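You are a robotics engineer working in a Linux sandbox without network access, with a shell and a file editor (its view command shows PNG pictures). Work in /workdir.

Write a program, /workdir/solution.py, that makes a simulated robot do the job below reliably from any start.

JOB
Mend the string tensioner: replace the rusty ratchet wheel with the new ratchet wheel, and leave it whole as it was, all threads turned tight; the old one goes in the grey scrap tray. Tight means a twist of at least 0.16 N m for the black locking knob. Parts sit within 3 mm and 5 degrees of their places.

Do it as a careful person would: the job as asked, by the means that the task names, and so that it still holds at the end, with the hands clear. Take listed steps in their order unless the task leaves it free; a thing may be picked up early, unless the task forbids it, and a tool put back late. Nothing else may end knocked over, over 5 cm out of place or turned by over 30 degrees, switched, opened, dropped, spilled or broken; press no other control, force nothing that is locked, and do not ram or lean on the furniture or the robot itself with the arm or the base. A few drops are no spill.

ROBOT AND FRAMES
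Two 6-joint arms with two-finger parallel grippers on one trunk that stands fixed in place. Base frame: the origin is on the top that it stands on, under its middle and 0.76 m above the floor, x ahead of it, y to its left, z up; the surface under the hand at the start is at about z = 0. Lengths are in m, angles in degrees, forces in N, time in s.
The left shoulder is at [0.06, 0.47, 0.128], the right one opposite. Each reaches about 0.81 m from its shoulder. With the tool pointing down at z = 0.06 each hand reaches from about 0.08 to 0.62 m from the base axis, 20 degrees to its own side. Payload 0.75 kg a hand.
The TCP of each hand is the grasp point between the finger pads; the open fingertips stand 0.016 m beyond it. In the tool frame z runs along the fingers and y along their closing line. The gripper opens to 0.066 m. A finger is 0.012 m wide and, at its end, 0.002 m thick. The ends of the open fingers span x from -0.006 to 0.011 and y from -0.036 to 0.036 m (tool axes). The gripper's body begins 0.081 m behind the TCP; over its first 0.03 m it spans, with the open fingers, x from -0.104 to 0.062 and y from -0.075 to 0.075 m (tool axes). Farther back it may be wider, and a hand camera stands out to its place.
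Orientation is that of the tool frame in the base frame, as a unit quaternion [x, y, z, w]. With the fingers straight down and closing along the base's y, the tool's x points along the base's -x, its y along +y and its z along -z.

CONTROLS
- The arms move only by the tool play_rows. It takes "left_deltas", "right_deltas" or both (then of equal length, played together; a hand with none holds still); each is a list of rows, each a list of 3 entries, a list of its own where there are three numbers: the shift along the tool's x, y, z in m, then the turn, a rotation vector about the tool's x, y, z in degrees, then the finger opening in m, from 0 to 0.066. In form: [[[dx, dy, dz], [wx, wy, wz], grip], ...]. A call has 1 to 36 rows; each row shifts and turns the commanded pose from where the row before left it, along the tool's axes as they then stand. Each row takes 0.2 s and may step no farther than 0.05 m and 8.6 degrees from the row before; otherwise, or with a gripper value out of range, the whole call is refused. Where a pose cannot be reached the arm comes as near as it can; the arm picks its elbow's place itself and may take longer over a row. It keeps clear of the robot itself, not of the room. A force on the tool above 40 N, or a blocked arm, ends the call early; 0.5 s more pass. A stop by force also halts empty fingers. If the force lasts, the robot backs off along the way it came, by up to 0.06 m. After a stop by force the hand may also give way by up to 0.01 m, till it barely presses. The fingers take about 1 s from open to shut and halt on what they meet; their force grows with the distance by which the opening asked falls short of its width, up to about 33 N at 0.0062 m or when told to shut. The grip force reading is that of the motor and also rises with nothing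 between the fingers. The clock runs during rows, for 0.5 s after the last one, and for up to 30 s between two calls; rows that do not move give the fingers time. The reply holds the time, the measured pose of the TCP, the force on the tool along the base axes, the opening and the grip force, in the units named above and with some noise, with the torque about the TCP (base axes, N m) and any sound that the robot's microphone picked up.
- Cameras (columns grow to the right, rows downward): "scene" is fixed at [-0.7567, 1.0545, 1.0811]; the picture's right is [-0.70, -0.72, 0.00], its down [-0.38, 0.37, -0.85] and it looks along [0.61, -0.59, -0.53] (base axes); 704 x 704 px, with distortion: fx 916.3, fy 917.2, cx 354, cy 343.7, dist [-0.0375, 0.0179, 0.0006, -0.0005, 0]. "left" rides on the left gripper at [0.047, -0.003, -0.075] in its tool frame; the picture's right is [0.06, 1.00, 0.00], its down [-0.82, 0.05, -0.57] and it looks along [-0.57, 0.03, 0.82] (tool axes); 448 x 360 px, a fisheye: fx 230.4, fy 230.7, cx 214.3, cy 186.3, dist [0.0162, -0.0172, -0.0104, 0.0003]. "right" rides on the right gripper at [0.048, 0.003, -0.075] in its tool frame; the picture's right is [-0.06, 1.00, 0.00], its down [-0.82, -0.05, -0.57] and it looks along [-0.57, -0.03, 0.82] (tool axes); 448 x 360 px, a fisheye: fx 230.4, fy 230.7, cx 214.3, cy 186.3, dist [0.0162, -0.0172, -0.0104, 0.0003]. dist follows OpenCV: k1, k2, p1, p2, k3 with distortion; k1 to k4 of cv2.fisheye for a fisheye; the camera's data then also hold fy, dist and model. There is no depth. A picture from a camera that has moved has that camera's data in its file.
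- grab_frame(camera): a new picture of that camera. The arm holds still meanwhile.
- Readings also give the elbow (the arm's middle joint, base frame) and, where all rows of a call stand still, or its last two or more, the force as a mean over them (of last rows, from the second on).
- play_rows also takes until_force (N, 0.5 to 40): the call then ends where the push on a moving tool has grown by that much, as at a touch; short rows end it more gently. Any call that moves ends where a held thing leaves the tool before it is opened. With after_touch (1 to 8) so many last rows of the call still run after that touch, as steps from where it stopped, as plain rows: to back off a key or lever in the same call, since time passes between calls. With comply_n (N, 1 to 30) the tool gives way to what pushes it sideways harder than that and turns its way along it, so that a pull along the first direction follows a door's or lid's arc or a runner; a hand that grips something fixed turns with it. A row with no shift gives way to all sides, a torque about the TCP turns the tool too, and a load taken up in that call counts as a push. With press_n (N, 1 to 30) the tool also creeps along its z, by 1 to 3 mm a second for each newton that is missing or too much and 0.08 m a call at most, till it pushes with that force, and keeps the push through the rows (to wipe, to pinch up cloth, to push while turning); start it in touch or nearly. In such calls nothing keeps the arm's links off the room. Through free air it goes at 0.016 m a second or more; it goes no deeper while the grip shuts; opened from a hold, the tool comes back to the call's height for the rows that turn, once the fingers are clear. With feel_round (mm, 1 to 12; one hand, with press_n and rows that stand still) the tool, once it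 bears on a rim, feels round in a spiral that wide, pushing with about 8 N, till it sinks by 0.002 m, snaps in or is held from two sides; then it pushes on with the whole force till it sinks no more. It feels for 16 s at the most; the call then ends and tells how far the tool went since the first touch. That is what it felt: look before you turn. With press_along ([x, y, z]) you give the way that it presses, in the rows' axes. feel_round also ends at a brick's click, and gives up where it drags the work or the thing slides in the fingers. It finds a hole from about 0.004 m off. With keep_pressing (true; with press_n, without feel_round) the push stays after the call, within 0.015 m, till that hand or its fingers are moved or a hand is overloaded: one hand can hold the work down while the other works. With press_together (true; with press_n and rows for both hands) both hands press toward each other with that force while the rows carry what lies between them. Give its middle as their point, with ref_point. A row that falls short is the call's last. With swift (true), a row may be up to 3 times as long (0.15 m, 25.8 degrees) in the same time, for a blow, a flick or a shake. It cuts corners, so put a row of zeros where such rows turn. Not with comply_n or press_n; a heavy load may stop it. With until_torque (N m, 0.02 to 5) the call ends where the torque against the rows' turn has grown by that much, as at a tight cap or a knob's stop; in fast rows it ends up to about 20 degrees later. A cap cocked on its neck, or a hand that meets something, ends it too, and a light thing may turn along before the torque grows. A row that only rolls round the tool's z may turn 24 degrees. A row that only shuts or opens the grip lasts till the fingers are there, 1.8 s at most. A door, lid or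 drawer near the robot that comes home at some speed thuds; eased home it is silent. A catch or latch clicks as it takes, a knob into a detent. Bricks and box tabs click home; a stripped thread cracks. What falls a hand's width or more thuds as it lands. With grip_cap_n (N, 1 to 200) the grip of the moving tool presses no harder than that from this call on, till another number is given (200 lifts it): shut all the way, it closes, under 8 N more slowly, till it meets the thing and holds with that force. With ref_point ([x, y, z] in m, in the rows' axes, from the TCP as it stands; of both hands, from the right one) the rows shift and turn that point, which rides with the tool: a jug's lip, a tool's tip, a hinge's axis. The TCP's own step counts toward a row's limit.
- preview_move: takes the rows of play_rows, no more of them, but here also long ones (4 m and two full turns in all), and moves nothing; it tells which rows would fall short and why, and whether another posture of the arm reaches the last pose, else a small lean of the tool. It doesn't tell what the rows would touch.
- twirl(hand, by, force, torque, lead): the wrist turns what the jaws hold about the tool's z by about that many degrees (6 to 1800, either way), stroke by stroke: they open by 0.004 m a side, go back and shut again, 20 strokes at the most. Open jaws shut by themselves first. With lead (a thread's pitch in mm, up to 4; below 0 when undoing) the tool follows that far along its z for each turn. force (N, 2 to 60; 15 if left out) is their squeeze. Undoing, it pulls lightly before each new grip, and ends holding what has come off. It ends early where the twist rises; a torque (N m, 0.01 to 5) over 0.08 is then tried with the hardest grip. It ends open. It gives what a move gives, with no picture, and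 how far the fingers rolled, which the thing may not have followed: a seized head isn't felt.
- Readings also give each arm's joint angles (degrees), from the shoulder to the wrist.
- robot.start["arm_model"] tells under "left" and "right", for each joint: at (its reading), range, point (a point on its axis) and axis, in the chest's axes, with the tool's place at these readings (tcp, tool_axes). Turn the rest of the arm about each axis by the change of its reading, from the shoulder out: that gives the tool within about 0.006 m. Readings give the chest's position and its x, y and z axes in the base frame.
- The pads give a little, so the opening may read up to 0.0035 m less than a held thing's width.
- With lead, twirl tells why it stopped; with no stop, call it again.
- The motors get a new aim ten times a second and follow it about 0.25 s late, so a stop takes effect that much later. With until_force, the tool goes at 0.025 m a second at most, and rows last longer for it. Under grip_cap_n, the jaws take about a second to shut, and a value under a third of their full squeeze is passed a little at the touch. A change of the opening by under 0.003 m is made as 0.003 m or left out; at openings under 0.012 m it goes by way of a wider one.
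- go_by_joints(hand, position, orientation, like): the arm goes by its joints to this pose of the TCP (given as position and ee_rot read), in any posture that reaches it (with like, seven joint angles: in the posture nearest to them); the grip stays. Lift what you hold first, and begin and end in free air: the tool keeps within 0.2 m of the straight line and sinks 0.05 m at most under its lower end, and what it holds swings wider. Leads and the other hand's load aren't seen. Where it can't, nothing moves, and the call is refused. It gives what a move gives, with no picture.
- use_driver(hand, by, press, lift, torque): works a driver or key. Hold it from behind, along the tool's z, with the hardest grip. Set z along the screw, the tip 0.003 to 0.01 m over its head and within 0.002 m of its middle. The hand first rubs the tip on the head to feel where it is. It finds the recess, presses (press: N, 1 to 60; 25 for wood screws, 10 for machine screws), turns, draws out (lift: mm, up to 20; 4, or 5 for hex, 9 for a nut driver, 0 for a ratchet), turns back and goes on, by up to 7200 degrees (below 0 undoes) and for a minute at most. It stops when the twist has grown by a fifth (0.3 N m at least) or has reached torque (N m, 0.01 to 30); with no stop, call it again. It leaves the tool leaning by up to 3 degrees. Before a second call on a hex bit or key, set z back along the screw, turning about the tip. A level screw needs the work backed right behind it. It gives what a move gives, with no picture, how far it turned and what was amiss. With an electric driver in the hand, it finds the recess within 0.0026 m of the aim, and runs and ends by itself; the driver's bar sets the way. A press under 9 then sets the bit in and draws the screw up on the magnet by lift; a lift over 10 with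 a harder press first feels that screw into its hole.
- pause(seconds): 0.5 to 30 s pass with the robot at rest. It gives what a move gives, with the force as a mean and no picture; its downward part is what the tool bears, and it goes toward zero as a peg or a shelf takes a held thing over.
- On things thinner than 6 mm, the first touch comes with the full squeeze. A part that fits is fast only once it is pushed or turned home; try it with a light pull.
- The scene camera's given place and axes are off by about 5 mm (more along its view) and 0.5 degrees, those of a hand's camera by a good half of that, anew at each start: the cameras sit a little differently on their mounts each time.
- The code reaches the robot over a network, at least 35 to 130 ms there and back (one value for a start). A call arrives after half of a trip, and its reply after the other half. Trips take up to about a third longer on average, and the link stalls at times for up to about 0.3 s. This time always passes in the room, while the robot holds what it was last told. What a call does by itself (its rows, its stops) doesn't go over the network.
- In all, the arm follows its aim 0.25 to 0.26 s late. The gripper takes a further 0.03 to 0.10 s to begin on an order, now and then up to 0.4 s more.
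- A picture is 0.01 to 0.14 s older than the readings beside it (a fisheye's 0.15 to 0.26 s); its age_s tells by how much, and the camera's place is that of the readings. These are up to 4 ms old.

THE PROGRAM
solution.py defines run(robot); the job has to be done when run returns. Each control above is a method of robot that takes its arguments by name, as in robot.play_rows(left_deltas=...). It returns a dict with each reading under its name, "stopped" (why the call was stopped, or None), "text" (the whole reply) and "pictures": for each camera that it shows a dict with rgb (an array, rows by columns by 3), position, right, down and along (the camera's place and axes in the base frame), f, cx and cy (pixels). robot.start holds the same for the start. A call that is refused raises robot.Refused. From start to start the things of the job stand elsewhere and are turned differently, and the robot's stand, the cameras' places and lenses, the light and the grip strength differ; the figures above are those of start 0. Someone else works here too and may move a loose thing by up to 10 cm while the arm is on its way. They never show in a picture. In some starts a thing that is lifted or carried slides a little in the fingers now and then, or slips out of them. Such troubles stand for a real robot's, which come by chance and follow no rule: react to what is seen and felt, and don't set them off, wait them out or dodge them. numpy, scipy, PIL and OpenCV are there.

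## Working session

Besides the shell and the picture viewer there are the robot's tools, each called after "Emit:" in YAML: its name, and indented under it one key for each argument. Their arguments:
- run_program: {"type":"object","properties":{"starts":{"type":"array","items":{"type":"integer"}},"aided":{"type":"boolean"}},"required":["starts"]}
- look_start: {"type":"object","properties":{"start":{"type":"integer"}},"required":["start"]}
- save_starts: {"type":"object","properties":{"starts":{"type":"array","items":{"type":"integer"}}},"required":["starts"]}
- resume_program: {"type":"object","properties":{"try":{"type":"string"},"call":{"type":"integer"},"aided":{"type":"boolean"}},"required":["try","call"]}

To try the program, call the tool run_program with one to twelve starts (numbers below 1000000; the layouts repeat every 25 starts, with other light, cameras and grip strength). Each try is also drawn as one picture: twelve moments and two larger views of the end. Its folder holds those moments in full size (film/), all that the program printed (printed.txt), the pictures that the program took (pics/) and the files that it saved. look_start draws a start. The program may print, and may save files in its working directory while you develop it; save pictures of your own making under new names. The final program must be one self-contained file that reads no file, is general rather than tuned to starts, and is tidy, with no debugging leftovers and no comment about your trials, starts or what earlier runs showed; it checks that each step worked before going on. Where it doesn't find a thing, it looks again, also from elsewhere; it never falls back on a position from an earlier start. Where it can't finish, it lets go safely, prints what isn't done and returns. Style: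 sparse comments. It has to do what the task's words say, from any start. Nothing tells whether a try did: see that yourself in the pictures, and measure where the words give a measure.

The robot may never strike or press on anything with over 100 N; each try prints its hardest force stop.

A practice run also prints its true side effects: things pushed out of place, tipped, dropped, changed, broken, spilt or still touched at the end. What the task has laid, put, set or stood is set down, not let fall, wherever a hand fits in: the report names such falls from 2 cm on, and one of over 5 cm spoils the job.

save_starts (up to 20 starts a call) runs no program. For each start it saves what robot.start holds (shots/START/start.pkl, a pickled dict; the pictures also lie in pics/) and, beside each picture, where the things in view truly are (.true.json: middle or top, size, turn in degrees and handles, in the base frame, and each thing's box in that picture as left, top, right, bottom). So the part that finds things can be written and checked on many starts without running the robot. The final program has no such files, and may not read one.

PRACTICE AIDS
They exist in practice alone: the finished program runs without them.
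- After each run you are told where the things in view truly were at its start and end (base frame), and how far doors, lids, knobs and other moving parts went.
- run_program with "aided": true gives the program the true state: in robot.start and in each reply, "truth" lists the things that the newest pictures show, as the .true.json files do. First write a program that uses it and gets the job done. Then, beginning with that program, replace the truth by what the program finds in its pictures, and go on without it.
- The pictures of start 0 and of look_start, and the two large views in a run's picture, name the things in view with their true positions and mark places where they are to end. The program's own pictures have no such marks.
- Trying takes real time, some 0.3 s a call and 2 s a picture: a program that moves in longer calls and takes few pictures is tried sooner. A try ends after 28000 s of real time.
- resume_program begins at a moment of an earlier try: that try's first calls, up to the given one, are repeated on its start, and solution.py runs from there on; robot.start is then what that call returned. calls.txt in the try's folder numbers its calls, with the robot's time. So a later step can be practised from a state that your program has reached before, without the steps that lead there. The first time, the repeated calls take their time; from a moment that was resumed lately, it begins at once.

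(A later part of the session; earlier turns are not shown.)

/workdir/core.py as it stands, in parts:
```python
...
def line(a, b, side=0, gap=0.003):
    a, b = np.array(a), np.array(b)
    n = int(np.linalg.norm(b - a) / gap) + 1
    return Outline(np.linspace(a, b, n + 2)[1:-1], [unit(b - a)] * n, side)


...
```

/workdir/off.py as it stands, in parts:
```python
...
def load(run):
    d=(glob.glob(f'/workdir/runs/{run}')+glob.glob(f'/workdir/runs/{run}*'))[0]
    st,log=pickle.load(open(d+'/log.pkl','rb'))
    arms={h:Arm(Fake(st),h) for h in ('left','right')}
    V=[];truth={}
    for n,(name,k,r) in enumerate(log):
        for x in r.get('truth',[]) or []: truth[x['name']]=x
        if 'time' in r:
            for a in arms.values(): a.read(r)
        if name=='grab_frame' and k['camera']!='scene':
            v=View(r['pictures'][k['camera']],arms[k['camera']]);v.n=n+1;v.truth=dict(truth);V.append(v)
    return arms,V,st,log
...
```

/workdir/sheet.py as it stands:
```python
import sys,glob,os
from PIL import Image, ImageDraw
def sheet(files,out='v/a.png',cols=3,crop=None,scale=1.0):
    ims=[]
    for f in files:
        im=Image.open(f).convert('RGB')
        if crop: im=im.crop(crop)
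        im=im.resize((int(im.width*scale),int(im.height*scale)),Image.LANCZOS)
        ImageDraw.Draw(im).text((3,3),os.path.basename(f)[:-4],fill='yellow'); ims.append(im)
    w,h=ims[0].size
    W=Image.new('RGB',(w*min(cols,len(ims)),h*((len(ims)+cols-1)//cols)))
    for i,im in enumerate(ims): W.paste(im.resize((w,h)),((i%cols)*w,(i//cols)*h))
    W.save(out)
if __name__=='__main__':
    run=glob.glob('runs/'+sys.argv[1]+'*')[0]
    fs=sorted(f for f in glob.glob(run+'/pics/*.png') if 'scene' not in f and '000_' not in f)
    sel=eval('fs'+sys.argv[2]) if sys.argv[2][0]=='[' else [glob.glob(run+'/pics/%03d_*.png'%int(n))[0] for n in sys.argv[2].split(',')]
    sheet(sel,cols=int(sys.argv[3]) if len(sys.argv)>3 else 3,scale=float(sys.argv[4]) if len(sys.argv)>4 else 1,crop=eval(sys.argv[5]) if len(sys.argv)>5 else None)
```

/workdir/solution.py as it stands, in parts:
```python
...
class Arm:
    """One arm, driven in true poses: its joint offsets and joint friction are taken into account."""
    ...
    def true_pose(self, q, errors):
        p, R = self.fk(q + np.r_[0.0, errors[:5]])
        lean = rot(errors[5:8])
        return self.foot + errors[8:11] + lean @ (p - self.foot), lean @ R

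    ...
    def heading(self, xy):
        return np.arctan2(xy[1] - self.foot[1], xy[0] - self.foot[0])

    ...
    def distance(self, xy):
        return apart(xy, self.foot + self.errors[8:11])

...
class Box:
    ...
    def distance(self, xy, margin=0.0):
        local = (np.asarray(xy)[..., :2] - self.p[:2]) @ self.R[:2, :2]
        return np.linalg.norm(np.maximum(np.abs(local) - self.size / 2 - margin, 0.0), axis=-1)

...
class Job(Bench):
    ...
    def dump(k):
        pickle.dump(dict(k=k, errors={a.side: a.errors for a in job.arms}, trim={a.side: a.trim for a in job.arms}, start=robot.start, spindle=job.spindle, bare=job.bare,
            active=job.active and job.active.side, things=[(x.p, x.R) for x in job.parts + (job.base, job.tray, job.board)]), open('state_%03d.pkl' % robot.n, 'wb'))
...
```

Emit:
run_program:
  starts: [2,4,17,24]
  aided: true

```text
start 2: the program ran to its end; ended at 567 s after 253 calls; force stops 0; side effects: none; picture: runs/016_start2/film.png
truly, at the start (base frame, m): tensioner base middle [0.2, -0.021, 0.061], turned -57.0 degrees; new ratchet wheel middle [0.198, 0.234, 0.015], turned 53.0 degrees; brass drum half middle [0.2, -0.021, 0.052], turned -57.0 degrees; blue drum half middle [0.2, -0.021, 0.066], turned -57.0 degrees; white nylon collar middle [0.2, -0.021, 0.081], turned -57.0 degrees; red hand wheel middle [0.2, -0.021, 0.098], turned -57.0 degrees; black locking knob middle [0.2, -0.021, 0.12], turned -57.0 degrees; rusty ratchet wheel middle [0.2, -0.021, 0.038], turned -57.0 degrees; winder scrap top [0.235, -0.272, 0.004], turned -56.0 degrees; grey scrap tray middle [0.235, -0.272, 0.016], turned -56.0 degrees; tensioner leaflet middle [0.441, -0.108, 0.133], turned -90.0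 degrees; purple racket string middle [0.54, 0.457, 0.001]; string hook middle [0.303, 0.603, 0.006], turned 96.0 degrees; stringing awl middle [0.296, 0.667, 0.006], turned 70.0 degrees; torn-off packet strip middle [0.515, 0.664, 0.0], its own corners [[0.564, 0.639, 0.0], [0.569, 0.658, 0.0], [0.465, 0.688, 0.0], [0.46, 0.67, 0.0]], 100% lying open; green-grip racket middle [0.599, 0.344, 0.011], turned 86.0 degrees
truly, at the end (base frame, m): tensioner base middle [0.2, -0.021, 0.061], turned -57.0 degrees; new ratchet wheel middle [0.198, 0.234, 0.015], turned 53.0 degrees; brass drum half middle [0.2, -0.021, 0.052], turned -57.0 degrees; blue drum half middle [0.2, -0.021, 0.066], turned -57.0 degrees; white nylon collar middle [0.2, -0.021, 0.081], turned -57.0 degrees; red hand wheel middle [0.2, -0.021, 0.098], turned -57.0 degrees; black locking knob middle [0.11, -0.216, 0.013], turned -26.0 degrees; rusty ratchet wheel middle [0.2, -0.021, 0.038], turned -57.0 degrees; winder scrap top [0.235, -0.272, 0.004], turned -56.0 degrees; spare part board middle [0.141, 0.226, 0.01], turned -113.0 degrees; tensioner leaflet middle [0.441, -0.108, 0.133], turned -90.0 degrees; grey scrap tray middle [0.235, -0.272, 0.016], turned -56.0 degrees; string hook middle [0.303, 0.603, 0.006], turned 96.0 degrees; stringing awl middle [0.296, 0.667, 0.006], turned 70.0 degrees; purple racket string middle [0.54, 0.457, 0.001]
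Looking for the red hand wheel.
Looking for the red hand wheel.
Looking for the red hand wheel.
Looking for the red hand wheel.
Looking for the red hand wheel.
Looking for the red hand wheel.
Looking for the red hand wheel.
Looking for the red hand wheel.
<run_path>.Trouble: the red hand wheel could not be held ['run', 'test', 'run', 'persist']

start 4: the program ran to its end; ended at 503 s after 203 calls; force stops 0; side effects: none; picture: runs/016_start4/film.png
truly, at the start (base frame, m): tensioner base middle [0.229, 0.041, 0.061], turned -119.0 degrees; new ratchet wheel middle [0.297, 0.283, 0.015], turned 126.0 degrees; brass drum half middle [0.229, 0.041, 0.052], turned -119.0 degrees; blue drum half middle [0.229, 0.041, 0.066], turned -119.0 degrees; white nylon collar middle [0.229, 0.041, 0.081], turned -119.0 degrees; red hand wheel middle [0.229, 0.041, 0.098], turned -119.0 degrees; black locking knob middle [0.229, 0.041, 0.12], turned -119.0 degrees; rusty ratchet wheel middle [0.229, 0.041, 0.038], turned -119.0 degrees; winder scrap top [0.343, -0.312, 0.004], turned -93.0 degrees; spare part board middle [0.255, 0.25, 0.01], turned -99.0 degrees; tensioner leaflet middle [0.543, -0.074, 0.133], turned -93.0 degrees; grey scrap tray middle [0.343, -0.312, 0.016], turned -93.0 degrees
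truly, at the end (base frame, m): tensioner base middle [0.229, 0.041, 0.061], turned -119.0 degrees; new ratchet wheel middle [0.297, 0.283, 0.015], turned 126.0 degrees; brass drum half middle [0.229, 0.041, 0.052], turned -119.0 degrees; blue drum half middle [0.229, 0.041, 0.066], turned -119.0 degrees; white nylon collar middle [0.229, 0.041, 0.081], turned -119.0 degrees; red hand wheel middle [0.229, 0.041, 0.098], turned -119.0 degrees; black locking knob middle [0.229, 0.041, 0.12], turned -119.0 degrees; rusty ratchet wheel middle [0.229, 0.041, 0.038], turned -119.0 degrees; spare part board middle [0.255, 0.25, 0.01], turned -99.0 degrees; tensioner leaflet middle [0.543, -0.074, 0.133], turned -93.0 degrees; string hook middle [0.403, 0.603, 0.006], turned 96.0 degrees; stringing awl middle [0.396, 0.667, 0.006], turned 70.0 degrees; grey scrap tray middle [0.343, -0.312, 0.016], turned -93.0 degrees
Looking for the black locking knob.
Looking for the black locking knob.
Looking for the black locking knob.
Looking for the black locking knob.
Looking for the black locking knob.
Looking for the black locking knob.
Looking for the black locking knob.
Looking for the black locking knob.
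<run_path>.Trouble: the black locking knob could not be held ['run', 'test', 'run', 'persist']

start 17: the program ran to its end; ended at 148 s after 57 calls; force stops 0; side effects: none; picture: runs/016_start17/film.png
truly, at the start (base frame, m): tensioner base middle [0.306, -0.106, 0.061], turned -128.0 degrees; new ratchet wheel middle [0.295, 0.156, 0.014], turned 71.0 degrees; brass drum half middle [0.306, -0.106, 0.052], turned -128.0 degrees; blue drum half middle [0.306, -0.106, 0.066], turned -128.0 degrees; white nylon collar middle [0.306, -0.106, 0.081], turned -128.0 degrees; red hand wheel middle [0.306, -0.106, 0.098], turned -128.0 degrees; black locking knob middle [0.306, -0.106, 0.12], turned -128.0 degrees; rusty ratchet wheel middle [0.306, -0.106, 0.038], turned -128.0 degrees; winder scrap top [0.334, -0.359, 0.004], turned -99.0 degrees; grey scrap tray middle [0.334, -0.359, 0.016], turned -99.0 degrees; string hook middle [0.453, 0.553, 0.006], turned 96.0 degrees; stringing awl middle [0.446, 0.617, 0.006], turned 70.0 degrees; purple racket string middle [0.69, 0.407, 0.001]; spare part board middle [0.265, 0.198, 0.01], turned -63.0 degrees; torn-off packet strip middle [0.665, 0.614, 0.0], its own corners [[0.714, 0.589, 0.0], [0.719, 0.608, 0.0], [0.615, 0.638, 0.0], [0.61, 0.62, 0.0]], 100% lying open; tensioner leaflet middle [0.587, -0.086, 0.133], turned -82.0 degrees
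truly, at the end (base frame, m): tensioner base middle [0.306, -0.106, 0.061], turned -128.0 degrees; new ratchet wheel middle [0.295, 0.156, 0.014], turned 71.0 degrees; brass drum half middle [0.306, -0.106, 0.052], turned -128.0 degrees; blue drum half middle [0.306, -0.106, 0.066], turned -128.0 degrees; white nylon collar middle [0.306, -0.106, 0.081], turned -128.0 degrees; red hand wheel middle [0.306, -0.106, 0.098], turned -128.0 degrees; black locking knob middle [0.306, -0.106, 0.12], turned -128.0 degrees; rusty ratchet wheel middle [0.306, -0.106, 0.038], turned -128.0 degrees; winder scrap top [0.334, -0.359, 0.004], turned -99.0 degrees; spare part board middle [0.265, 0.198, 0.01], turned -63.0 degrees; grey scrap tray middle [0.334, -0.359, 0.016], turned -99.0 degrees; tensioner leaflet middle [0.587, -0.086, 0.133], turned -82.0 degrees
<run_path>.Trouble: the tensioner was not found ['run', 'test', 'run', 'find_things', 'survey']

start 24: the program ran to its end; ended at 865 s after 395 calls; force stops 0; side effects: none; picture: runs/016_start24/film.png
truly, at the start (base frame, m): tensioner base middle [0.169, -0.111, 0.061], turned -83.0 degrees; new ratchet wheel middle [0.223, 0.224, 0.016], turned -82.0 degrees; brass drum half middle [0.169, -0.111, 0.052], turned -83.0 degrees; blue drum half middle [0.169, -0.111, 0.066], turned -83.0 degrees; white nylon collar middle [0.169, -0.111, 0.081], turned -83.0 degrees; red hand wheel middle [0.169, -0.111, 0.098], turned -83.0 degrees; black locking knob middle [0.169, -0.111, 0.12], turned -83.0 degrees; rusty ratchet wheel middle [0.169, -0.111, 0.038], turned -83.0 degrees; winder scrap top [0.289, -0.325, 0.004], turned -80.0 degrees; string hook middle [0.403, 0.603, 0.006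], turned 96.0 degrees; grey scrap tray middle [0.289, -0.325, 0.016], turned -80.0 degrees; stringing awl middle [0.396, 0.667, 0.006], turned 70.0 degrees; purple racket string middle [0.64, 0.457, 0.001]; torn-off packet strip middle [0.614, 0.664, 0.0], its own corners [[0.663, 0.64, 0.0], [0.669, 0.658, 0.0], [0.565, 0.688, 0.0], [0.56, 0.67, 0.0]], 100% lying open; spare part board middle [0.223, 0.224, 0.01], turned -82.0 degrees; clipper lever middle [0.508, 0.772, 0.013], turned to -0.0 degrees (shut 0.0, open 16.0)
truly, at the end (base frame, m): tensioner base middle [0.169, -0.111, 0.061], turned -83.0 degrees; new ratchet wheel middle [0.223, 0.224, 0.016], turned -82.0 degrees; brass drum half middle [0.169, -0.111, 0.052], turned -83.0 degrees; blue drum half middle [0.297, -0.205, 0.007], turned -65.0 degrees; white nylon collar middle [0.181, -0.301, 0.008], turned 173.0 degrees; red hand wheel middle [0.12, -0.264, 0.009], turned -99.0 degrees; black locking knob middle [0.074, -0.209, 0.013], turned 22.0 degrees; rusty ratchet wheel middle [0.169, -0.111, 0.038], turned -83.0 degrees; spare part board middle [0.223, 0.224, 0.01], turned -82.0 degrees; grey scrap tray middle [0.289, -0.325, 0.016], turned -80.0 degrees; tensioner leaflet middle [0.511, -0.106, 0.133], turned -88.0 degrees; string hook middle [0.403, 0.603, 0.006], turned 96.0 degrees; stringing awl middle [0.396, 0.667, 0.006], turned 70.0 degrees
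truly, parts that move: clipper lever turns from 0 (shut) to 16 (open) degrees: -0 at the start, -0 to -0 on the way, -0 at the end
Looking for the brass drum half.
Looking for the brass drum half.
Looking for the brass drum half.
Looking for the brass drum half.
Looking for the brass drum half.
Looking for the brass drum half.
Looking for the brass drum half.
Looking for the brass drum half.
<run_path>.Trouble: the brass drum half could not be held ['run', 'test', 'run', 'persist']
```

```bash
cd /workdir; for d in runs/016*; do echo $d; grep -E '!!|search|confirm|locate|twirl|send' $d/notes.txt | cut -c1-220; tail -1 $d/notes.txt | cut -c1-150; done
```

```text
runs/016_start17
 56   131 !! survey Trouble('the tensioner was not found') q 0.00
 56   131 !! find_things Trouble('the tensioner was not found') q 0.00
 56   131 !! find_things Trouble('the tensioner was not found') q 0.00
 56   131 !! find_things Trouble('the tensioner was not found') q 0.00
runs/016_start2
 88   189 send stopped in row 10 (right hand): the force on the tool changed by as much as was asked; the [117.4 -218.5 29.6] F [-1.  1.  8.]
103   219 confirm new ratch [210.9 229.7 25.7] True q 0.53 T[198.0 234.0 15.0] t17
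108   232 confirm black loc [116.9 -218.9 26.0] True q 0.64 T[110.0 -216.0 13.0] t0
112   242 confirm red hand  [208.9 -24.7 107.0] True q 0.55 T[200.0 -21.0 98.0] t0
112   242 search red hand wheel [208.7 -24.7 108.4] T[200.0 -21.0 98.0] t0
123   265 confirm new ratch [211.9 229.6 24.0] True q 0.54 T[198.0 234.0 15.0] t17
128   278 confirm black loc [116.5 -218.6 25.7] True q 0.64 T[110.0 -216.0 13.0] t0
132   288 confirm red hand  [208.9 -24.7 107.0] True q 0.54 T[200.0 -21.0 98.0] t0
132   288 search red hand wheel [208.8 -24.5 108.2] T[200.0 -21.0 98.0] t0
143   312 confirm new ratch [211.9 229.4 23.0] True q 0.54 T[198.0 234.0 15.0] t17
148   325 confirm black loc [116.6 -218.9 26.0] True q 0.65 T[110.0 -216.0 13.0] t0
152   335 confirm red hand  [208.9 -24.7 107.0] True q 0.57 T[200.0 -21.0 98.0] t0
152   335 search red hand wheel [208.7 -24.6 108.3] T[200.0 -21.0 98.0] t0
163   358 confirm new ratch [212.0 229.5 22.7] True q 0.53 T[198.0 234.0 15.0] t17
168   371 confirm black loc [116.8 -218.7 25.7] True q 0.66 T[110.0 -216.0 13.0] t0
172   381 confirm red hand  [208.9 -24.7 107.0] True q 0.55 T[200.0 -21.0 98.0] t0
172   381 search red hand wheel [208.6 -24.7 108.2] T[200.0 -21.0 98.0] t0
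183   404 confirm new ratch [212.0 229.5 23.4] True q 0.54 T[198.0 234.0 15.0] t17
188   417 confirm black loc [116.8 -218.8 25.6] True q 0.63 T[110.0 -216.0 13.0] t0
192   427 confirm red hand  [208.9 -24.7 107.0] True q 0.55 T[200.0 -21.0 98.0] t0
192   427 search red hand wheel [208.8 -24.6 107.9] T[200.0 -21.0 98.0] t0
203   451 confirm new ratch [212.0 229.5 23.6] True q 0.54 T[198.0 234.0 15.0] t17
208   464 confirm black loc [116.7 -218.7 25.3] True q 0.65 T[110.0 -216.0 13.0] t0
212   474 confirm red hand  [208.9 -24.7 107.0] True q 0.54 T[200.0 -21.0 98.0] t0
212   474 search red hand wheel [208.8 -24.9 108.3] T[200.0 -21.0 98.0] t0
223   497 confirm new ratch [212.0 229.6 23.6] True q 0.53 T[198.0 234.0 15.0] t17
228   510 confirm black loc [116.6 -218.7 25.6] True q 0.67 T[110.0 -216.0 13.0] t0
232   520 confirm red hand  [208.9 -24.7 107.0] True q 0.55 T[200.0 -21.0 98.0] t0
232   520 search red hand wheel [208.6 -24.5 108.3] T[200.0 -21.0 98.0] t0
243   543 confirm new ratch [211.8 229.8 24.5] True q 0.54 T[198.0 234.0 15.0] t17
248   556 confirm black loc [116.8 -218.6 25.7] True q 0.66 T[110.0 -216.0 13.0] t0
252   566 confirm red hand  [208.9 -24.7 107.0] True q 0.55 T[200.0 -21.0 98.0] t0
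252   566 search red hand wheel [208.8 -24.6 108.1] T[200.0 -21.0 98.0] t0
252   566 !! persist Trouble('the red hand wheel could not be held') q 0.55
252   566 !! persist Trouble('the red hand wheel could not be held') q 0.55
runs/016_start24
134   270 send stopped in row 10 (right hand): the force on the tool changed by as much as was asked; the [293.9 -198.8 18.9] F [1. 1. 8.]
149   300 confirm new ratch [221.5 224.0 25.8] True q 0.57 T[223.0 224.0 16.0] t0
154   313 confirm blue drum [296.8 -202.2 14.2] True q 0.79 T[297.0 -205.0 7.0] t0
158   322 confirm white nyl [181.2 -299.5 15.6] True q 0.80 T[181.0 -301.0 8.0] t0
162   331 confirm red hand  [120.0 -262.9 18.2] True q 0.80 T[120.0 -264.0 9.0] t0
166   340 confirm black loc [74.0 -207.2 25.5] True q 0.69 T[74.0 -209.0 13.0] t0
170   350 confirm brass dru [169.0 -109.2 59.0] True q 0.53 T[169.0 -111.0 52.0] t0
170   350 search brass drum half [169.4 -109.2 58.6] T[169.0 -111.0 52.0] t0
181   374 confirm new ratch [221.6 225.5 23.2] True q 0.56 T[223.0 224.0 16.0] t0
186   386 confirm blue drum [297.0 -202.4 14.3] True q 0.79 T[297.0 -205.0 7.0] t0
190   396 confirm white nyl [181.0 -299.5 15.9] True q 0.77 T[181.0 -301.0 8.0] t0
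194   404 confirm red hand  [120.0 -262.8 18.3] True q 0.81 T[120.0 -264.0 9.0] t0
198   413 confirm black loc [73.8 -207.7 25.4] True q 0.72 T[74.0 -209.0 13.0] t0
202   423 confirm brass dru [169.0 -109.2 59.0] True q 0.52 T[169.0 -111.0 52.0] t0
202   423 search brass drum half [169.1 -109.4 58.3] T[169.0 -111.0 52.0] t0
213   447 confirm new ratch [221.4 225.4 24.3] True q 0.57 T[223.0 224.0 16.0] t0
218   460 confirm blue drum [296.9 -202.5 14.2] True q 0.80 T[297.0 -205.0 7.0] t0
222   469 confirm white nyl [181.1 -299.6 16.1] True q 0.80 T[181.0 -301.0 8.0] t0
226   478 confirm red hand  [120.1 -262.7 18.2] True q 0.80 T[120.0 -264.0 9.0] t0
230   487 confirm black loc [73.6 -207.7 25.3] True q 0.71 T[74.0 -209.0 13.0] t0
234   497 confirm brass dru [169.0 -109.2 59.0] True q 0.52 T[169.0 -111.0 52.0] t0
234   497 search brass drum half [169.5 -109.2 58.4] T[169.0 -111.0 52.0] t0
245   521 confirm new ratch [221.5 225.5 23.6] True q 0.58 T[223.0 224.0 16.0] t0
250   534 confirm blue drum [296.7 -202.5 14.0] True q 0.80 T[297.0 -205.0 7.0] t0
254   543 confirm white nyl [181.1 -299.7 16.2] True q 0.77 T[181.0 -301.0 8.0] t0
258   552 confirm red hand  [120.0 -262.8 18.2] True q 0.78 T[120.0 -264.0 9.0] t0
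262   561 confirm black loc [73.7 -207.9 25.3] True q 0.73 T[74.0 -209.0 13.0] t0
266   570 confirm brass dru [169.0 -109.2 59.0] True q 0.54 T[169.0 -111.0 52.0] t0
266   570 search brass drum half [169.5 -109.1 58.2] T[169.0 -111.0 52.0] t0
277   595 confirm new ratch [221.5 225.5 23.6] True q 0.59 T[223.0 224.0 16.0] t0
282   608 confirm blue drum [296.7 -202.5 14.6] True q 0.82 T[297.0 -205.0 7.0] t0
286   617 confirm white nyl [180.9 -299.7 16.4] True q 0.80 T[181.0 -301.0 8.0] t0
290   626 confirm red hand  [120.0 -262.9 18.2] True q 0.80 T[120.0 -264.0 9.0] t0
294   634 confirm black loc [73.4 -207.6 25.2] True q 0.72 T[74.0 -209.0 13.0] t0
298   644 confirm brass dru [169.0 -109.2 59.0] True q 0.53 T[169.0 -111.0 52.0] t0
298   644 search brass drum half [169.5 -109.1 58.6] T[169.0 -111.0 52.0] t0
309   668 confirm new ratch [221.7 225.4 23.1] True q 0.58 T[223.0 224.0 16.0] t0
314   681 confirm blue drum [296.8 -202.5 14.1] True q 0.81 T[297.0 -205.0 7.0] t0
318   690 confirm white nyl [180.9 -299.6 15.8] True q 0.77 T[181.0 -301.0 8.0] t0
322   699 confirm red hand  [120.1 -262.8 18.4] True q 0.81 T[120.0 -264.0 9.0] t0
326   708 confirm black loc [73.7 -207.9 25.5] True q 0.71 T[74.0 -209.0 13.0] t0
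330   718 confirm brass dru [169.0 -109.2 59.0] True q 0.53 T[169.0 -111.0 52.0] t0
330   718 search brass drum half [169.3 -109.2 58.3] T[169.0 -111.0 52.0] t0
341   742 confirm new ratch [221.4 225.6 23.7] True q 0.56 T[223.0 224.0 16.0] t0
346   754 confirm blue drum [296.9 -202.3 14.5] True q 0.73 T[297.0 -205.0 7.0] t0
350   764 confirm white nyl [181.0 -299.6 16.4] True q 0.79 T[181.0 -301.0 8.0] t0
354   772 confirm red hand  [120.1 -262.9 18.0] True q 0.79 T[120.0 -264.0 9.0] t0
358   781 confirm black loc [73.5 -208.0 25.6] True q 0.72 T[74.0 -209.0 13.0] t0
362   791 confirm brass dru [169.0 -109.2 59.0] True q 0.54 T[169.0 -111.0 52.0] t0
362   791 search brass drum half [169.3 -109.4 58.4] T[169.0 -111.0 52.0] t0
373   815 confirm new ratch [221.6 225.4 23.0] True q 0.58 T[223.0 224.0 16.0] t0
378   828 confirm blue drum [297.3 -202.5 14.6] True q 0.80 T[297.0 -205.0 7.0] t0
382   837 confirm white nyl [181.1 -299.6 16.0] True q 0.81 T[181.0 -301.0 8.0] t0
386   846 confirm red hand  [120.1 -263.0 18.4] True q 0.79 T[120.0 -264.0 9.0] t0
390   854 confirm black loc [73.6 -207.7 25.1] True q 0.71 T[74.0 -209.0 13.0] t0
394   864 confirm brass dru [169.0 -109.2 59.0] True q 0.54 T[169.0 -111.0 52.0] t0
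394   864 search brass drum half [169.6 -109.1 58.5] T[169.0 -111.0 52.0] t0
394   864 !! persist Trouble('the brass drum half could not be held') q 0.54
394   864 !! persist Trouble('the brass drum half could not be held') q 0.54
runs/016_start4
 64   143 send stopped in row 3 (right hand): the force on the tool changed by as much as was asked; the  [226.6 44.7 149.4] F [ 0. -0. -2.]
 71   162 confirm new ratch [292.4 286.9 28.2] True q 0.51 T[297.0 283.0 15.0] t0
 76   177 confirm black loc [227.5 43.3 133.0] True q 0.81 T[229.0 41.0 120.0] t0
 76   177 search black locking knob [227.6 43.4 131.7] T[229.0 41.0 120.0] t0
 89   210 confirm new ratch [292.5 286.0 24.4] True q 0.48 T[297.0 283.0 15.0] t0
 94   224 confirm black loc [227.5 43.3 133.0] True q 0.78 T[229.0 41.0 120.0] t0
 94   224 search black locking knob [227.6 43.7 131.3] T[229.0 41.0 120.0] t0
100   239 send stopped in row 8 (right hand): the force on the tool changed by as much as was asked; the  [227.2 42.5 147.6] F [1. 2. 1.]
107   257 confirm new ratch [292.3 286.3 24.9] True q 0.48 T[297.0 283.0 15.0] t0
112   272 confirm black loc [227.5 43.3 133.0] True q 0.81 T[229.0 41.0 120.0] t0
112   272 search black locking knob [227.4 43.4 131.6] T[229.0 41.0 120.0] t0
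118   285 send stopped in row 2 (right hand): the force on the tool changed by as much as was asked; the  [230.6 47.0 169.0] F [-1. -4. -2.]
125   303 confirm new ratch [292.3 286.4 24.8] True q 0.49 T[297.0 283.0 15.0] t0
130   318 confirm black loc [227.5 43.3 133.0] True q 0.79 T[229.0 41.0 120.0] t0
130   318 search black locking knob [227.5 43.2 131.9] T[229.0 41.0 120.0] t0
136   331 send stopped in row 4 (right hand): the force on the tool changed by as much as was asked; the  [229.4 46.1 169.3] F [-1. -2. -3.]
143   350 confirm new ratch [292.7 286.3 23.7] True q 0.50 T[297.0 283.0 15.0] t0
148   364 confirm black loc [227.5 43.3 133.0] True q 0.81 T[229.0 41.0 120.0] t0
148   364 search black locking knob [227.6 43.6 131.1] T[229.0 41.0 120.0] t0
154   377 send stopped in row 3 (right hand): the force on the tool changed by as much as was asked; the  [229.1 46.6 185.6] F [1. 6. 3.]
161   396 confirm new ratch [292.3 286.3 24.9] True q 0.47 T[297.0 283.0 15.0] t0
166   411 confirm black loc [227.5 43.3 133.0] True q 0.80 T[229.0 41.0 120.0] t0
166   411 search black locking knob [227.5 43.4 131.5] T[229.0 41.0 120.0] t0
172   423 send stopped in row 1 (right hand): the force on the tool changed by as much as was asked; the  [228.9 43.9 154.6] F [ 1.  1. -0.]
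179   442 confirm new ratch [292.3 286.3 24.3] True q 0.47 T[297.0 283.0 15.0] t0
184   457 confirm black loc [227.5 43.3 133.0] True q 0.81 T[229.0 41.0 120.0] t0
184   457 search black locking knob [227.5 43.5 131.4] T[229.0 41.0 120.0] t0
190   470 send stopped in row 4 (right hand): the force on the tool changed by as much as was asked; the  [230.1 45.0 173.8] F [-3. -4. -2.]
197   488 confirm new ratch [292.2 286.4 24.4] True q 0.50 T[297.0 283.0 15.0] t0
202   503 confirm black loc [227.5 43.3 133.0] True q 0.77 T[229.0 41.0 120.0] t0
202   503 search black locking knob [227.3 43.1 131.7] T[229.0 41.0 120.0] t0
202   503 !! persist Trouble('the black locking knob could not be held') q 0.77
202   503 !! persist Trouble('the black locking knob could not be held') q 0.77
```

```bash
cd /workdir && cat > calls.py <<'E'
import sys,glob,pickle,numpy as np
np.set_printoptions(precision=1,suppress=True,linewidth=200)
d=glob.glob('runs/'+sys.argv[1])[0];st,log=pickle.load(open(d+'/log.pkl','rb'))
h=sys.argv[4] if len(sys.argv)>4 else 'right'
for n in range(int(sys.argv[2]),min(int(sys.argv[3]),len(log))+1):
    name,k,r=log[n-1]
    if name=='grab_frame': print(n,'pic');continue
    rows=k.get('right_deltas',k.get('left_deltas',[]))
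    print(n,name[:5],len(rows),'dz %.1f'%(sum(x[0][2] for x in rows)*1000),{a:b for a,b in k.items() if 'deltas' not in a and a not in('position','orientation')} or '','t',r['time'],np.array(r[h+'_position'])*1000,np.array(r[h+'_wrist_force']),'w %.1f'%(r[h+'_gripper_width']*1000),(r['stopped'] or '')[:60])
E
python3 calls.py 016_start2 92 99; python3 calls.py 016_start4 41 47;  python3 calls.py 016_start4 60 65; grep -v confirm runs/016_start2/notes.txt | sed -n '12,22p' | cut -c1-150; head -8 runs/016_start4/notes.txt | cut -c1-150; python3 sheet.py 016_start17 '[3:9]' 3 0.8
```

```text
92 pic
93 play_ 17 dz -98.7  t 197.4 [199.4 -26.6 171.8] [ -3.5 -12.6  -4.7] w 65.7 
94 pic
95 play_ 5 dz 40.0  t 199.1 [198.9 -22.5 137.2] [ 0.7 -0.3  3.3] w 65.7 
96 play_ 3 dz -0.9  t 200.3 [199.2 -20.6 134.3] [2.5 4.8 3.2] w 65.7 
97 play_ 7 dz 20.9 {'until_force': 8} t 202.3 [198.7 -21.6 116.8] [-0.3 -2.2  2. ] w 65.7 
98 play_ 5 dz -71.8  t 203.9 [198.4 -22.8 166.3] [ 0.7 -1.2 -5.3] w 65.7 
99 play_ 27 dz -36.1  t 209.9 [ 192.6 -356.4  200.5] [ 1.1  2.3 -5.6] w 65.7 
41 pic
42 play_ 10 dz 30.1  t 81.4 [  91.8 -210.5  221.3] [ 0.4 -6.  -2.7] w 65.9 
43 pic
44 play_ 7 dz 54.8  t 83.5 [ 173.2 -240.3  169.6] [-0.5  0.2  4.1] w 65.9 
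45 pic
46 play_ 19 dz -33.7  t 87.9 [ 270.6 -171.8  200.1] [-4.3 -6.3 -3.4] w 65.9 
47 pic
60 play_ 3 dz 0.0  t 139.7 [227.9  41.6 163. ] [1.7 5.9 3.1] w 65.9 
61 pic
62 play_ 2 dz -9.6  t 140.7 [228.   41.8 154.2] [ 6.6 19.8  4.1] w 65.9 
63 play_ 4 dz 6.5  t 142.1 [227.9  42.4 149.8] [ 1.1  3.2 -2.5] w 65.9 
64 play_ 6 dz 12.8 {'until_force': 8} t 143.2 [228.7  42.7 148.6] [ 0.1 -0.1 -1.5] w 65.9 stopped in row 3 (right hand): the force on the tool changed
65 play_ 4 dz -44.1  t 144.6 [228.2  39.2 199.7] [ -4.9 -14.6  -5.8] w 65.9 
 81   172 roll [209.1 -24.7 144.5] F [0. 0. 0.] Tz -0.05 q6 -167
 86   184 in_hand black loc [117.0 -220.0 65.4] held [-0.3 -0.0 1.1] tilt [-0.7 0.1] w 33.1 F [1. 1. 3.] q 0.83 T[110.0 -217.0 51.0] t0
 88   189 send stopped in row 10 (right hand): the force on the tool changed by as much as was asked; the [117.4 -218.5 29.6] F [-1.  1.  8.]
 92   193 refit black loc [116.9 -218.9 26.0] tilt [0.0 0.0] moved 0.9 q 0.71 T[110.0 -216.0 13.0] t0
 92   193 persist ===== 1 black locking knob T[110.0 -216.0 13.0] t0
 94   197 refit red hand  [208.8 -24.8 107.4] tilt [0.0 0.0] moved 0.4 q 0.62 T[200.0 -21.0 98.0] t0
112   242 search red hand wheel [208.7 -24.7 108.4] T[200.0 -21.0 98.0] t0
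114   244 refit red hand  [208.6 -24.5 107.6] tilt [-0.5 2.8] moved 0.8 q 0.61 T[200.0 -21.0 98.0] t0
132   288 search red hand wheel [208.8 -24.5 108.2] T[200.0 -21.0 98.0] t0
134   290 refit red hand  [208.9 -24.3 107.4] tilt [-0.1 3.0] moved 0.9 q 0.61 T[200.0 -21.0 98.0] t0
152   335 search red hand wheel [208.7 -24.6 108.3] T[200.0 -21.0 98.0] t0
 21    40 survey left (36, np.float64(0.2259158447108751), True) [226.9 38.5 133.5] yaw 60.7 base [227.1 37.3 19.0] q 0.58 [0.2 -0.3 1.4 0.2 0.9]
 58   126 survey right (152, np.float64(0.20183842884878705), True) [227.5 43.3 132.5] yaw 61.6 base [228.2 42.8 19.0] q 0.70 [-0.3 0.5 0.8 -0.8 -1.4]
 58   126 find_things tray [342.0 -307.7 31.0] new [292.4 286.9 28.2] T[297.0 283.0 15.0] t0 board [251.2 252.6 8.0]
 61   140 refit black loc [227.9 44.7 133.9] tilt [0.0 0.0] moved 1.6 q 0.78 T[229.0 41.0 120.0] t0
 64   143 send stopped in row 3 (right hand): the force on the tool changed by as much as was asked; the  [226.6 44.7 149.4] F [ 0. -0. -2.]
 71   162 confirm new ratch [292.4 286.9 28.2] True q 0.51 T[297.0 283.0 15.0] t0
 76   177 confirm black loc [227.5 43.3 133.0] True q 0.81 T[229.0 41.0 120.0] t0
 76   177 search black locking knob [227.6 43.4 131.7] T[229.0 41.0 120.0] t0
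```

View /workdir/v/a.png

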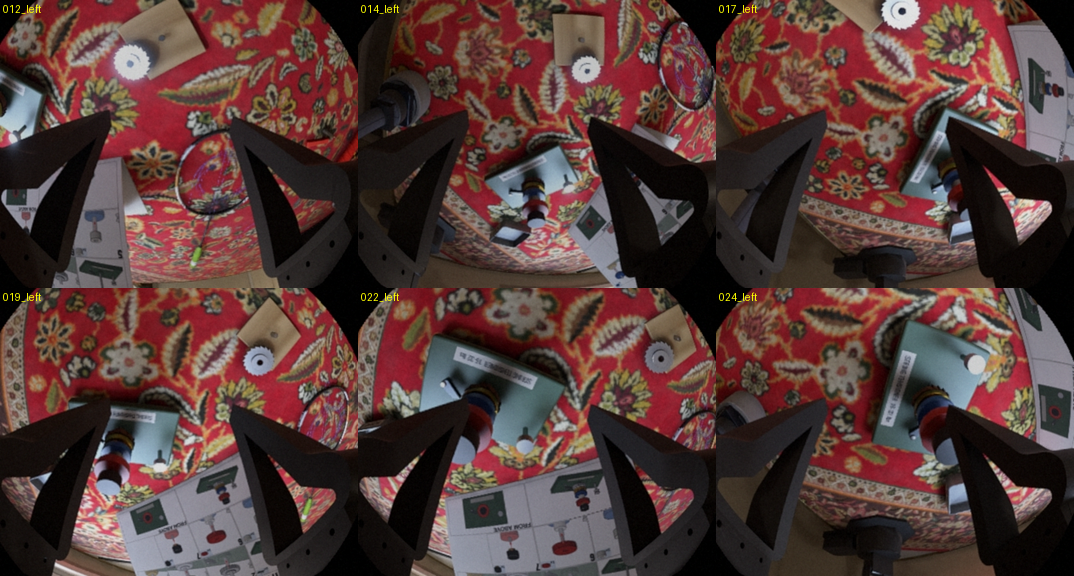

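```bash
cd /workdir && cat > replay.py <<'E'
import pickle,glob,importlib.util,os,sys,io,contextlib,numpy as np
np.set_printoptions(precision=1,suppress=True,linewidth=200)
class End(BaseException): pass
def replay(run,patch=None,upto=10**9):
    d=glob.glob('/workdir/runs/'+run)[0]
    spec=importlib.util.spec_from_file_location('sol',d+'/solution.py');m=importlib.util.module_from_spec(spec);spec.loader.exec_module(m)
    st,log=pickle.load(open(d+'/log.pkl','rb'))
    class R:
        start=st;Refused=RuntimeError;n=0;truth={}
        def __getattr__(s,name):
            def g(**k):
                if s.n>=min(len(log),upto) or log[s.n][0]!=name: raise End()
                s.n+=1
                for x in log[s.n-1][2].get('truth',[]) or []: s.truth[x['name']]=x
                return log[s.n-1][2]
            return g
    r=R();r.truth={}
    if patch: patch(m,r)
    job=m.Job(r)
    try:
        with contextlib.redirect_stdout(io.StringIO()): job.run()
    except (End,m.Trouble): pass
    return m,job,r
E
cat > an26.py <<'E'
from replay import *
rows=[]
for run in ('015_start9','016_start2','016_start4','016_start24'):
    def patch(m,r):
        tr=m.Arm.trace
        def trace(s,path,rest=2,**o):
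            q0=s.q.copy();res=tr(s,path,rest,**o)
            p,_=s.true_pose(path[-1],s.errors);p0,_=s.true_pose(q0,s.errors)
            prev=path[-2] if len(path)>1 else q0
            rows.append(dict(run=run,n=r.n,side=s.side,d=s.distance(p),z=p[2],err=s.p-p,qe=np.degrees(s.q-path[-1]),qc=np.degrees(s.q-s.command),way=np.sign(path[-1]-prev),tot=np.degrees(path[-1]-q0),rest=rest,opt=bool(o),stop=bool(res),move=p-p0,q=path[-1],h=s.heading(p),F=s.force))
            return res
        m.Arm.trace=trace
    replay(run,patch)
pickle.dump(rows,open('v/rows.pkl','wb'))
for x in rows:
    if (x['run']=='016_start2' and 84<x['n']<99) or (x['run']=='016_start24' and 139<x['n']<146) or (x['run']=='016_start4' and 59<x['n']<66):
        print(x['n'],'d %.2f'%x['d'],'mv',x['move']*1000,'err',x['err']*1000,'qe',x['qe'][[0,1,2,4]],'q-cmd',x['qc'][[1,2,4]],'tot',x['tot'][[1,2,4]],x['rest'],x['opt'],x['stop'])
E
time python3 an26.py
```

```text
85 d 0.26 mv [ -91.07 -195.71  -96.62] err [-0.45  1.15 -0.03] qe [ 0.15  0.22 -0.22  0.05] q-cmd [ 0.08 -0.07  0.3 ] tot [-31.5   61.08 -28.2 ] 3 False False
87 d 0.26 mv [ 0.08 -0.18 -6.  ] err [-0.07  2.24  1.09] qe [ 0.1   0.18 -0.45  0.15] q-cmd [ 0.05 -0.3   0.4 ] tot [ 0.73  0.63 -1.36] 1 False False
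88 d 0.26 mv [  0.56  -3.28 -36.41] err [-0.69  1.82  2.44] qe [ 0.18 -0.11 -0.51  0.62] q-cmd [0. 0. 0.] tot [ 4.72  3.74 -8.4 ] 2 True True
91 d 0.26 mv [ 0.1  -0.02 35.  ] err [0.31 0.99 3.48] qe [-0.02 -0.49 -0.29  0.4 ] q-cmd [0.92 0.61 0.05] tot [-4.96 -3.11  8.07] 2 False False
93 d 0.47 mv [ 91.08 192.86  96.91] err [-0.54  0.38  5.56] qe [ 0.   -0.53 -0.24  0.11] q-cmd [-0.29  0.66 -0.24] tot [ 32.2  -62.39  30.59] 3 False False
95 d 0.47 mv [ -1.04   2.17 -41.56] err [0.5  1.81 6.98] qe [-0.05 -0.59 -0.42 -0.03] q-cmd [-0.34 -0.27  0.22] tot [ 1.82  5.12 -6.28] 1 False False
96 d 0.47 mv [-0.11 -0.4  -5.99] err [0.44 2.42 3.05] qe [ 0.    0.02 -0.61  0.07] q-cmd [ 0.26 -0.46  0.32] tot [ 0.12  0.97 -1.09] 1 False False
97 d 0.47 mv [ -0.83  -3.83 -24.04] err [0.32 2.68 6.54] qe [-0.01 -0.55 -0.39 -0.19] q-cmd [-0.31 -0.24  0.06] tot [ 1.27  2.64 -2.36] 2 True False
98 d 0.47 mv [-0.32 -2.68 43.46] err [0.04 1.69 6.  ] qe [-0.01 -0.17 -0.89  0.49] q-cmd [2.28 0.01 0.14] tot [-1.06 -6.72  8.91] 2 False False
60 d 0.54 mv [ 27.56 403.95 -34.72] err [-1.63  0.36 -1.16] qe [ 0.11 -0.15  0.5  -0.35] q-cmd [ 0.23  1.4  -0.7 ] tot [ 76.27 -88.08  11.45] 3 False False
62 d 0.54 mv [ 1.63 -0.36 -8.34] err [-1.6   0.52 -0.47] qe [ 0.15 -0.49  0.98 -0.86] q-cmd [ 2.33  1.13 -0.61] tot [-0.4   2.34 -1.93] 1 False False
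63 d 0.54 mv [ 0.49 -0.16 -5.98] err [-0.58  0.76  1.53] qe [ 0.08  0.16 -0.58  0.35] q-cmd [ 2.97 -0.43  0.6 ] tot [-0.23  1.56 -1.33] 1 False False
64 d 0.54 mv [  1.69  -1.12 -15.09] err [-0.89  1.4  13.89] qe [ 0.18  0.09 -2.83  2.2 ] q-cmd [0. 0. 0.] tot [-0.08  3.03 -2.51] 2 True True
65 d 0.54 mv [ 0.89 -1.4  36.11] err [-1.22 -1.78 15.1 ] qe [ 0.12 -1.6  -0.    0.09] q-cmd [-1.22  0.9  -0.26] tot [  3.2  -12.89  10.23] 2 False False
141 d 0.38 mv [ -0.65   2.54 -88.06] err [2.8  2.9  7.43] qe [-0.09 -0.62 -0.7   0.25] q-cmd [-0.53 -0.55  0.5 ] tot [  6.09   9.64 -14.88] 1 False False
142 d 0.38 mv [-0.61 -0.63 -5.94] err [1.11 3.1  5.15] qe [-0.07 -0.34 -0.59  0.1 ] q-cmd [-0.26 -0.44  0.35] tot [ 0.35  0.77 -1.12] 1 False False
143 d 0.38 mv [ -3.31  -5.37 -26.65] err [1.83 3.22 7.04] qe [-0.12 -0.72 -0.49  0.04] q-cmd [-0.62 -0.34  0.29] tot [ 2.38  2.32 -2.8 ] 2 True False
144 d 0.38 mv [-1.83 -3.22 42.96] err [ 1.37 -1.01  7.51] qe [-0.26 -1.18  0.06  0.15] q-cmd [ 0.83  0.96 -0.2 ] tot [-3.28 -4.47  8.92] 2 False False
145 d 0.18 mv [  30.01 -252.8    79.99] err [-0.57  1.77  4.68] qe [-0.02 -0.43 -0.63  0.32] q-cmd [ 0.47  0.27 -0.03] tot [-40.94  23.39  18.69] 3 False False
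real	1m55.813s
user	2m9.746s
sys	0m3.965s
```

```bash
cd /workdir && cat > an27.py <<'E'
import pickle,numpy as np,cv2
rows=pickle.load(open('v/rows.pkl','rb'))
runs=sorted({x['run'] for x in rows});cols=[(0,0,0),(255,0,0),(0,160,0),(0,0,255)]
ims=[]
for side in('right','left'):
  for j in (0,1,2,3,4):
    im=np.full((420,330,3),255,np.uint8);sc=70 if j==1 else 150
    y0=300 if j==1 else 230
    for v in np.arange(-2,4.1,0.5): cv2.line(im,(0,int(y0-v*sc)),(330,int(y0-v*sc)),(200,200,200) if v else (0,0,0));cv2.putText(im,'%.1f'%v,(0,int(y0-v*sc)),0,0.4,(0,0,0))
    for x in rows:
        if x['side']!=side or x['stop'] or x['rest']<2 or abs(x['tot'][j])<(1.5 if j!=3 else 0.5) or np.sign(x['tot'][j])!=x['way'][j] or x['F'][2]>6: continue
        q=x['q'];load=0.49*np.sin(q[1]+0.2)+0.3*np.sin(q[1]+q[2])
        c=(int(50+load*380),int(y0-x['qc'][j]*sc));cv2.circle(im,c,3,cols[runs.index(x['run'])],-1 if x['way'][j]>0 else 1)
    cv2.putText(im,f'{side} j{j}',(150,15),0,0.5,(0,0,0));ims.append(im)
cv2.imwrite('v/a.png',np.vstack([np.hstack(ims[:5]),np.hstack(ims[5:])])[...,::-1]);print(runs)
E
python3 an27.py
```

```text
['015_start9', '016_start2', '016_start24', '016_start4']
```

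View /workdir/v/a.png

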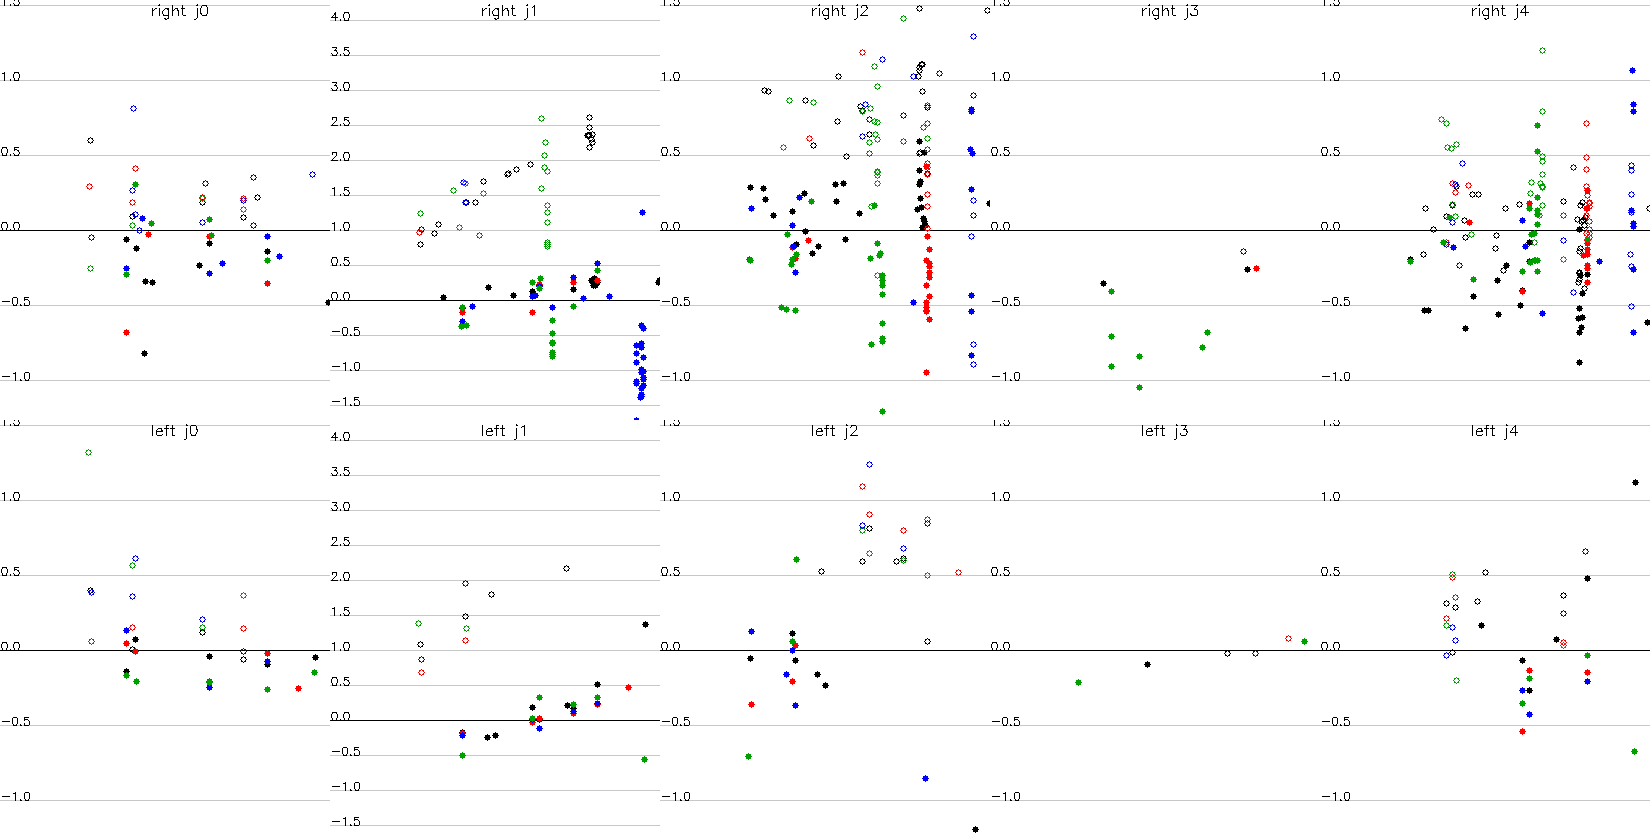

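```bash
cd /workdir && python3 - <<'E'
import pickle,numpy as np
np.set_printoptions(precision=1,suppress=True,linewidth=200)
rows=pickle.load(open('v/rows.pkl','rb'))
print('start24 hover arrivals');
for x in rows:
    if x['run']=='016_start24' and x['side']=='right' and abs(x['z']-0.165)<0.001 and x['rest']==3 and x['n']>100: print(x['n'],x['err']*1000,end='; ')
print('\nstart2')
for x in rows:
    if x['run']=='016_start2' and x['side']=='right' and abs(x['z']-0.165)<0.001 and x['rest']==3: print(x['n'],x['err']*1000,end='; ')
print('\nguarded')
for x in rows:
    if x['opt'] and x['n']<225 and x['run']!='016_start4': print(x['run'][4:],x['n'],x['err']*1000,x['stop'],end='; ')
st,log=pickle.load(open('runs/016_start24/log.pkl','rb'))
print()
import collections
print(collections.Counter(r['text'].split('chest axes')[1].split(']]')[1].strip()[:150] for n,k,r in log if n=='play_rows'))
print(log[133][2]['text'][:330])
E
```

```text
start24 hover arrivals
106 [0.6 0.3 0.2]; 122 [1.  0.  0.9]; 139 [0.3 0.4 5.6]; 167 [0.4 0.6 6.4]; 169 [1.5 2.2 8.3]; 171 [1.  2.6 6.8]; 199 [-0.8  1.5  7.3]; 201 [1.2 3.8 7.3]; 203 [1.4 2.1 7.8]; 231 [-0.4  1.6  9.9]; 233 [1.1 1.8 7.1]; 235 [0.4 0.2 6.3]; 263 [0.6 0.6 8.5]; 265 [1.9 2.  6.7]; 267 [ 1.1 -0.2  5.6]; 295 [0.4 0.8 7.9]; 297 [1.7 2.7 8. ]; 299 [2.  2.4 6.5]; 327 [0.9 1.3 7.8]; 329 [2.4 2.6 7.1]; 331 [2.4 2.6 5.6]; 359 [0.1 1.7 8.2]; 361 [1.9 2.9 6.4]; 363 [2.  2.4 6.7]; 391 [0.6 2.1 8.9]; 393 [1.5 3.2 7.5]; 
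start2
41 [-0.7  0.9  1.1]; 93 [-0.5  0.4  5.6]; 113 [0.9 2.2 8. ]; 133 [0.2 1.6 5.7]; 153 [1.7 0.9 5.5]; 173 [1.1 2.6 4.7]; 193 [0.7 1.6 7.2]; 213 [0.4 3.  5.5]; 233 [-0.2  1.8  3. ]; 
guarded
start9 75 [0.3 1.4 1.2] False; start9 184 [ 0.8  0.  -1.2] False; start9 186 [0.  1.2 1.1] False; start9 201 [ 0.8 -0.1 -0.2] False; start9 203 [0.5 0.  2.5] False; start9 221 [ 0.8 -0.3  0.4] False; start9 223 [0.6 0.7 2.1] False; start2 45 [-1.2  1.3  0.8] False; start2 83 [ 0.1  0.3 -0.6] False; start2 88 [-0.7  1.8  2.4] True; start2 97 [0.3 2.7 6.5] False; start2 117 [0.2 2.9 7.3] False; start2 137 [0.7 2.  7.3] False; start2 157 [0.6 2.1 8.3] False; start2 177 [1.7 2.8 5.9] False; start2 197 [0.6 3.  5.9] False; start2 217 [-0.4  3.7  6.5] False; start24 45 [0.6 1.  0.5] False; start24 81 [-0.1  0.  -0.3] False; start24 86 [-0.5  2.8  2.3] False; start24 94 [1.  1.8 1.3] False; start24 102 [0.9 1.3 1.9] False; start24 110 [1.  2.  0.2] False; start24 118 [3.1 0.4 2.1] False; start24 126 [1.4 1.2 1.3] False; start24 134 [1.3 1.1 1.8] True; start24 143 [1.8 3.2 7. ] False; start24 175 [1.1 4.1 7.1] False; start24 207 [0.6 3.7 8.3] False; 
Counter({'': 253, "stopped in row 10 (right hand): the force on the tool changed by as much as was asked; the commanded pose now lies on the row's line, as far along as ": 1})
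time: 270.5
left_position: [0.1863, 0.3505, 0.2027]
left_ee_rot: [0.306, 0.951, -0.031, -0.014]
left_wrist_force: [-0.1, 0.1, 0.8]
left_mean force: [0.19, -0.43, -0.42]
left_ft_torque: [0.0, -0.01, 0.01]
left_gripper_width: 0.0659
left_grip_force: 0.1
left_joint angles: [39.0, -35.5, 0.0, 126.4, 3.9, 89.3, 3.2]
left_elbow: [-0.0
```

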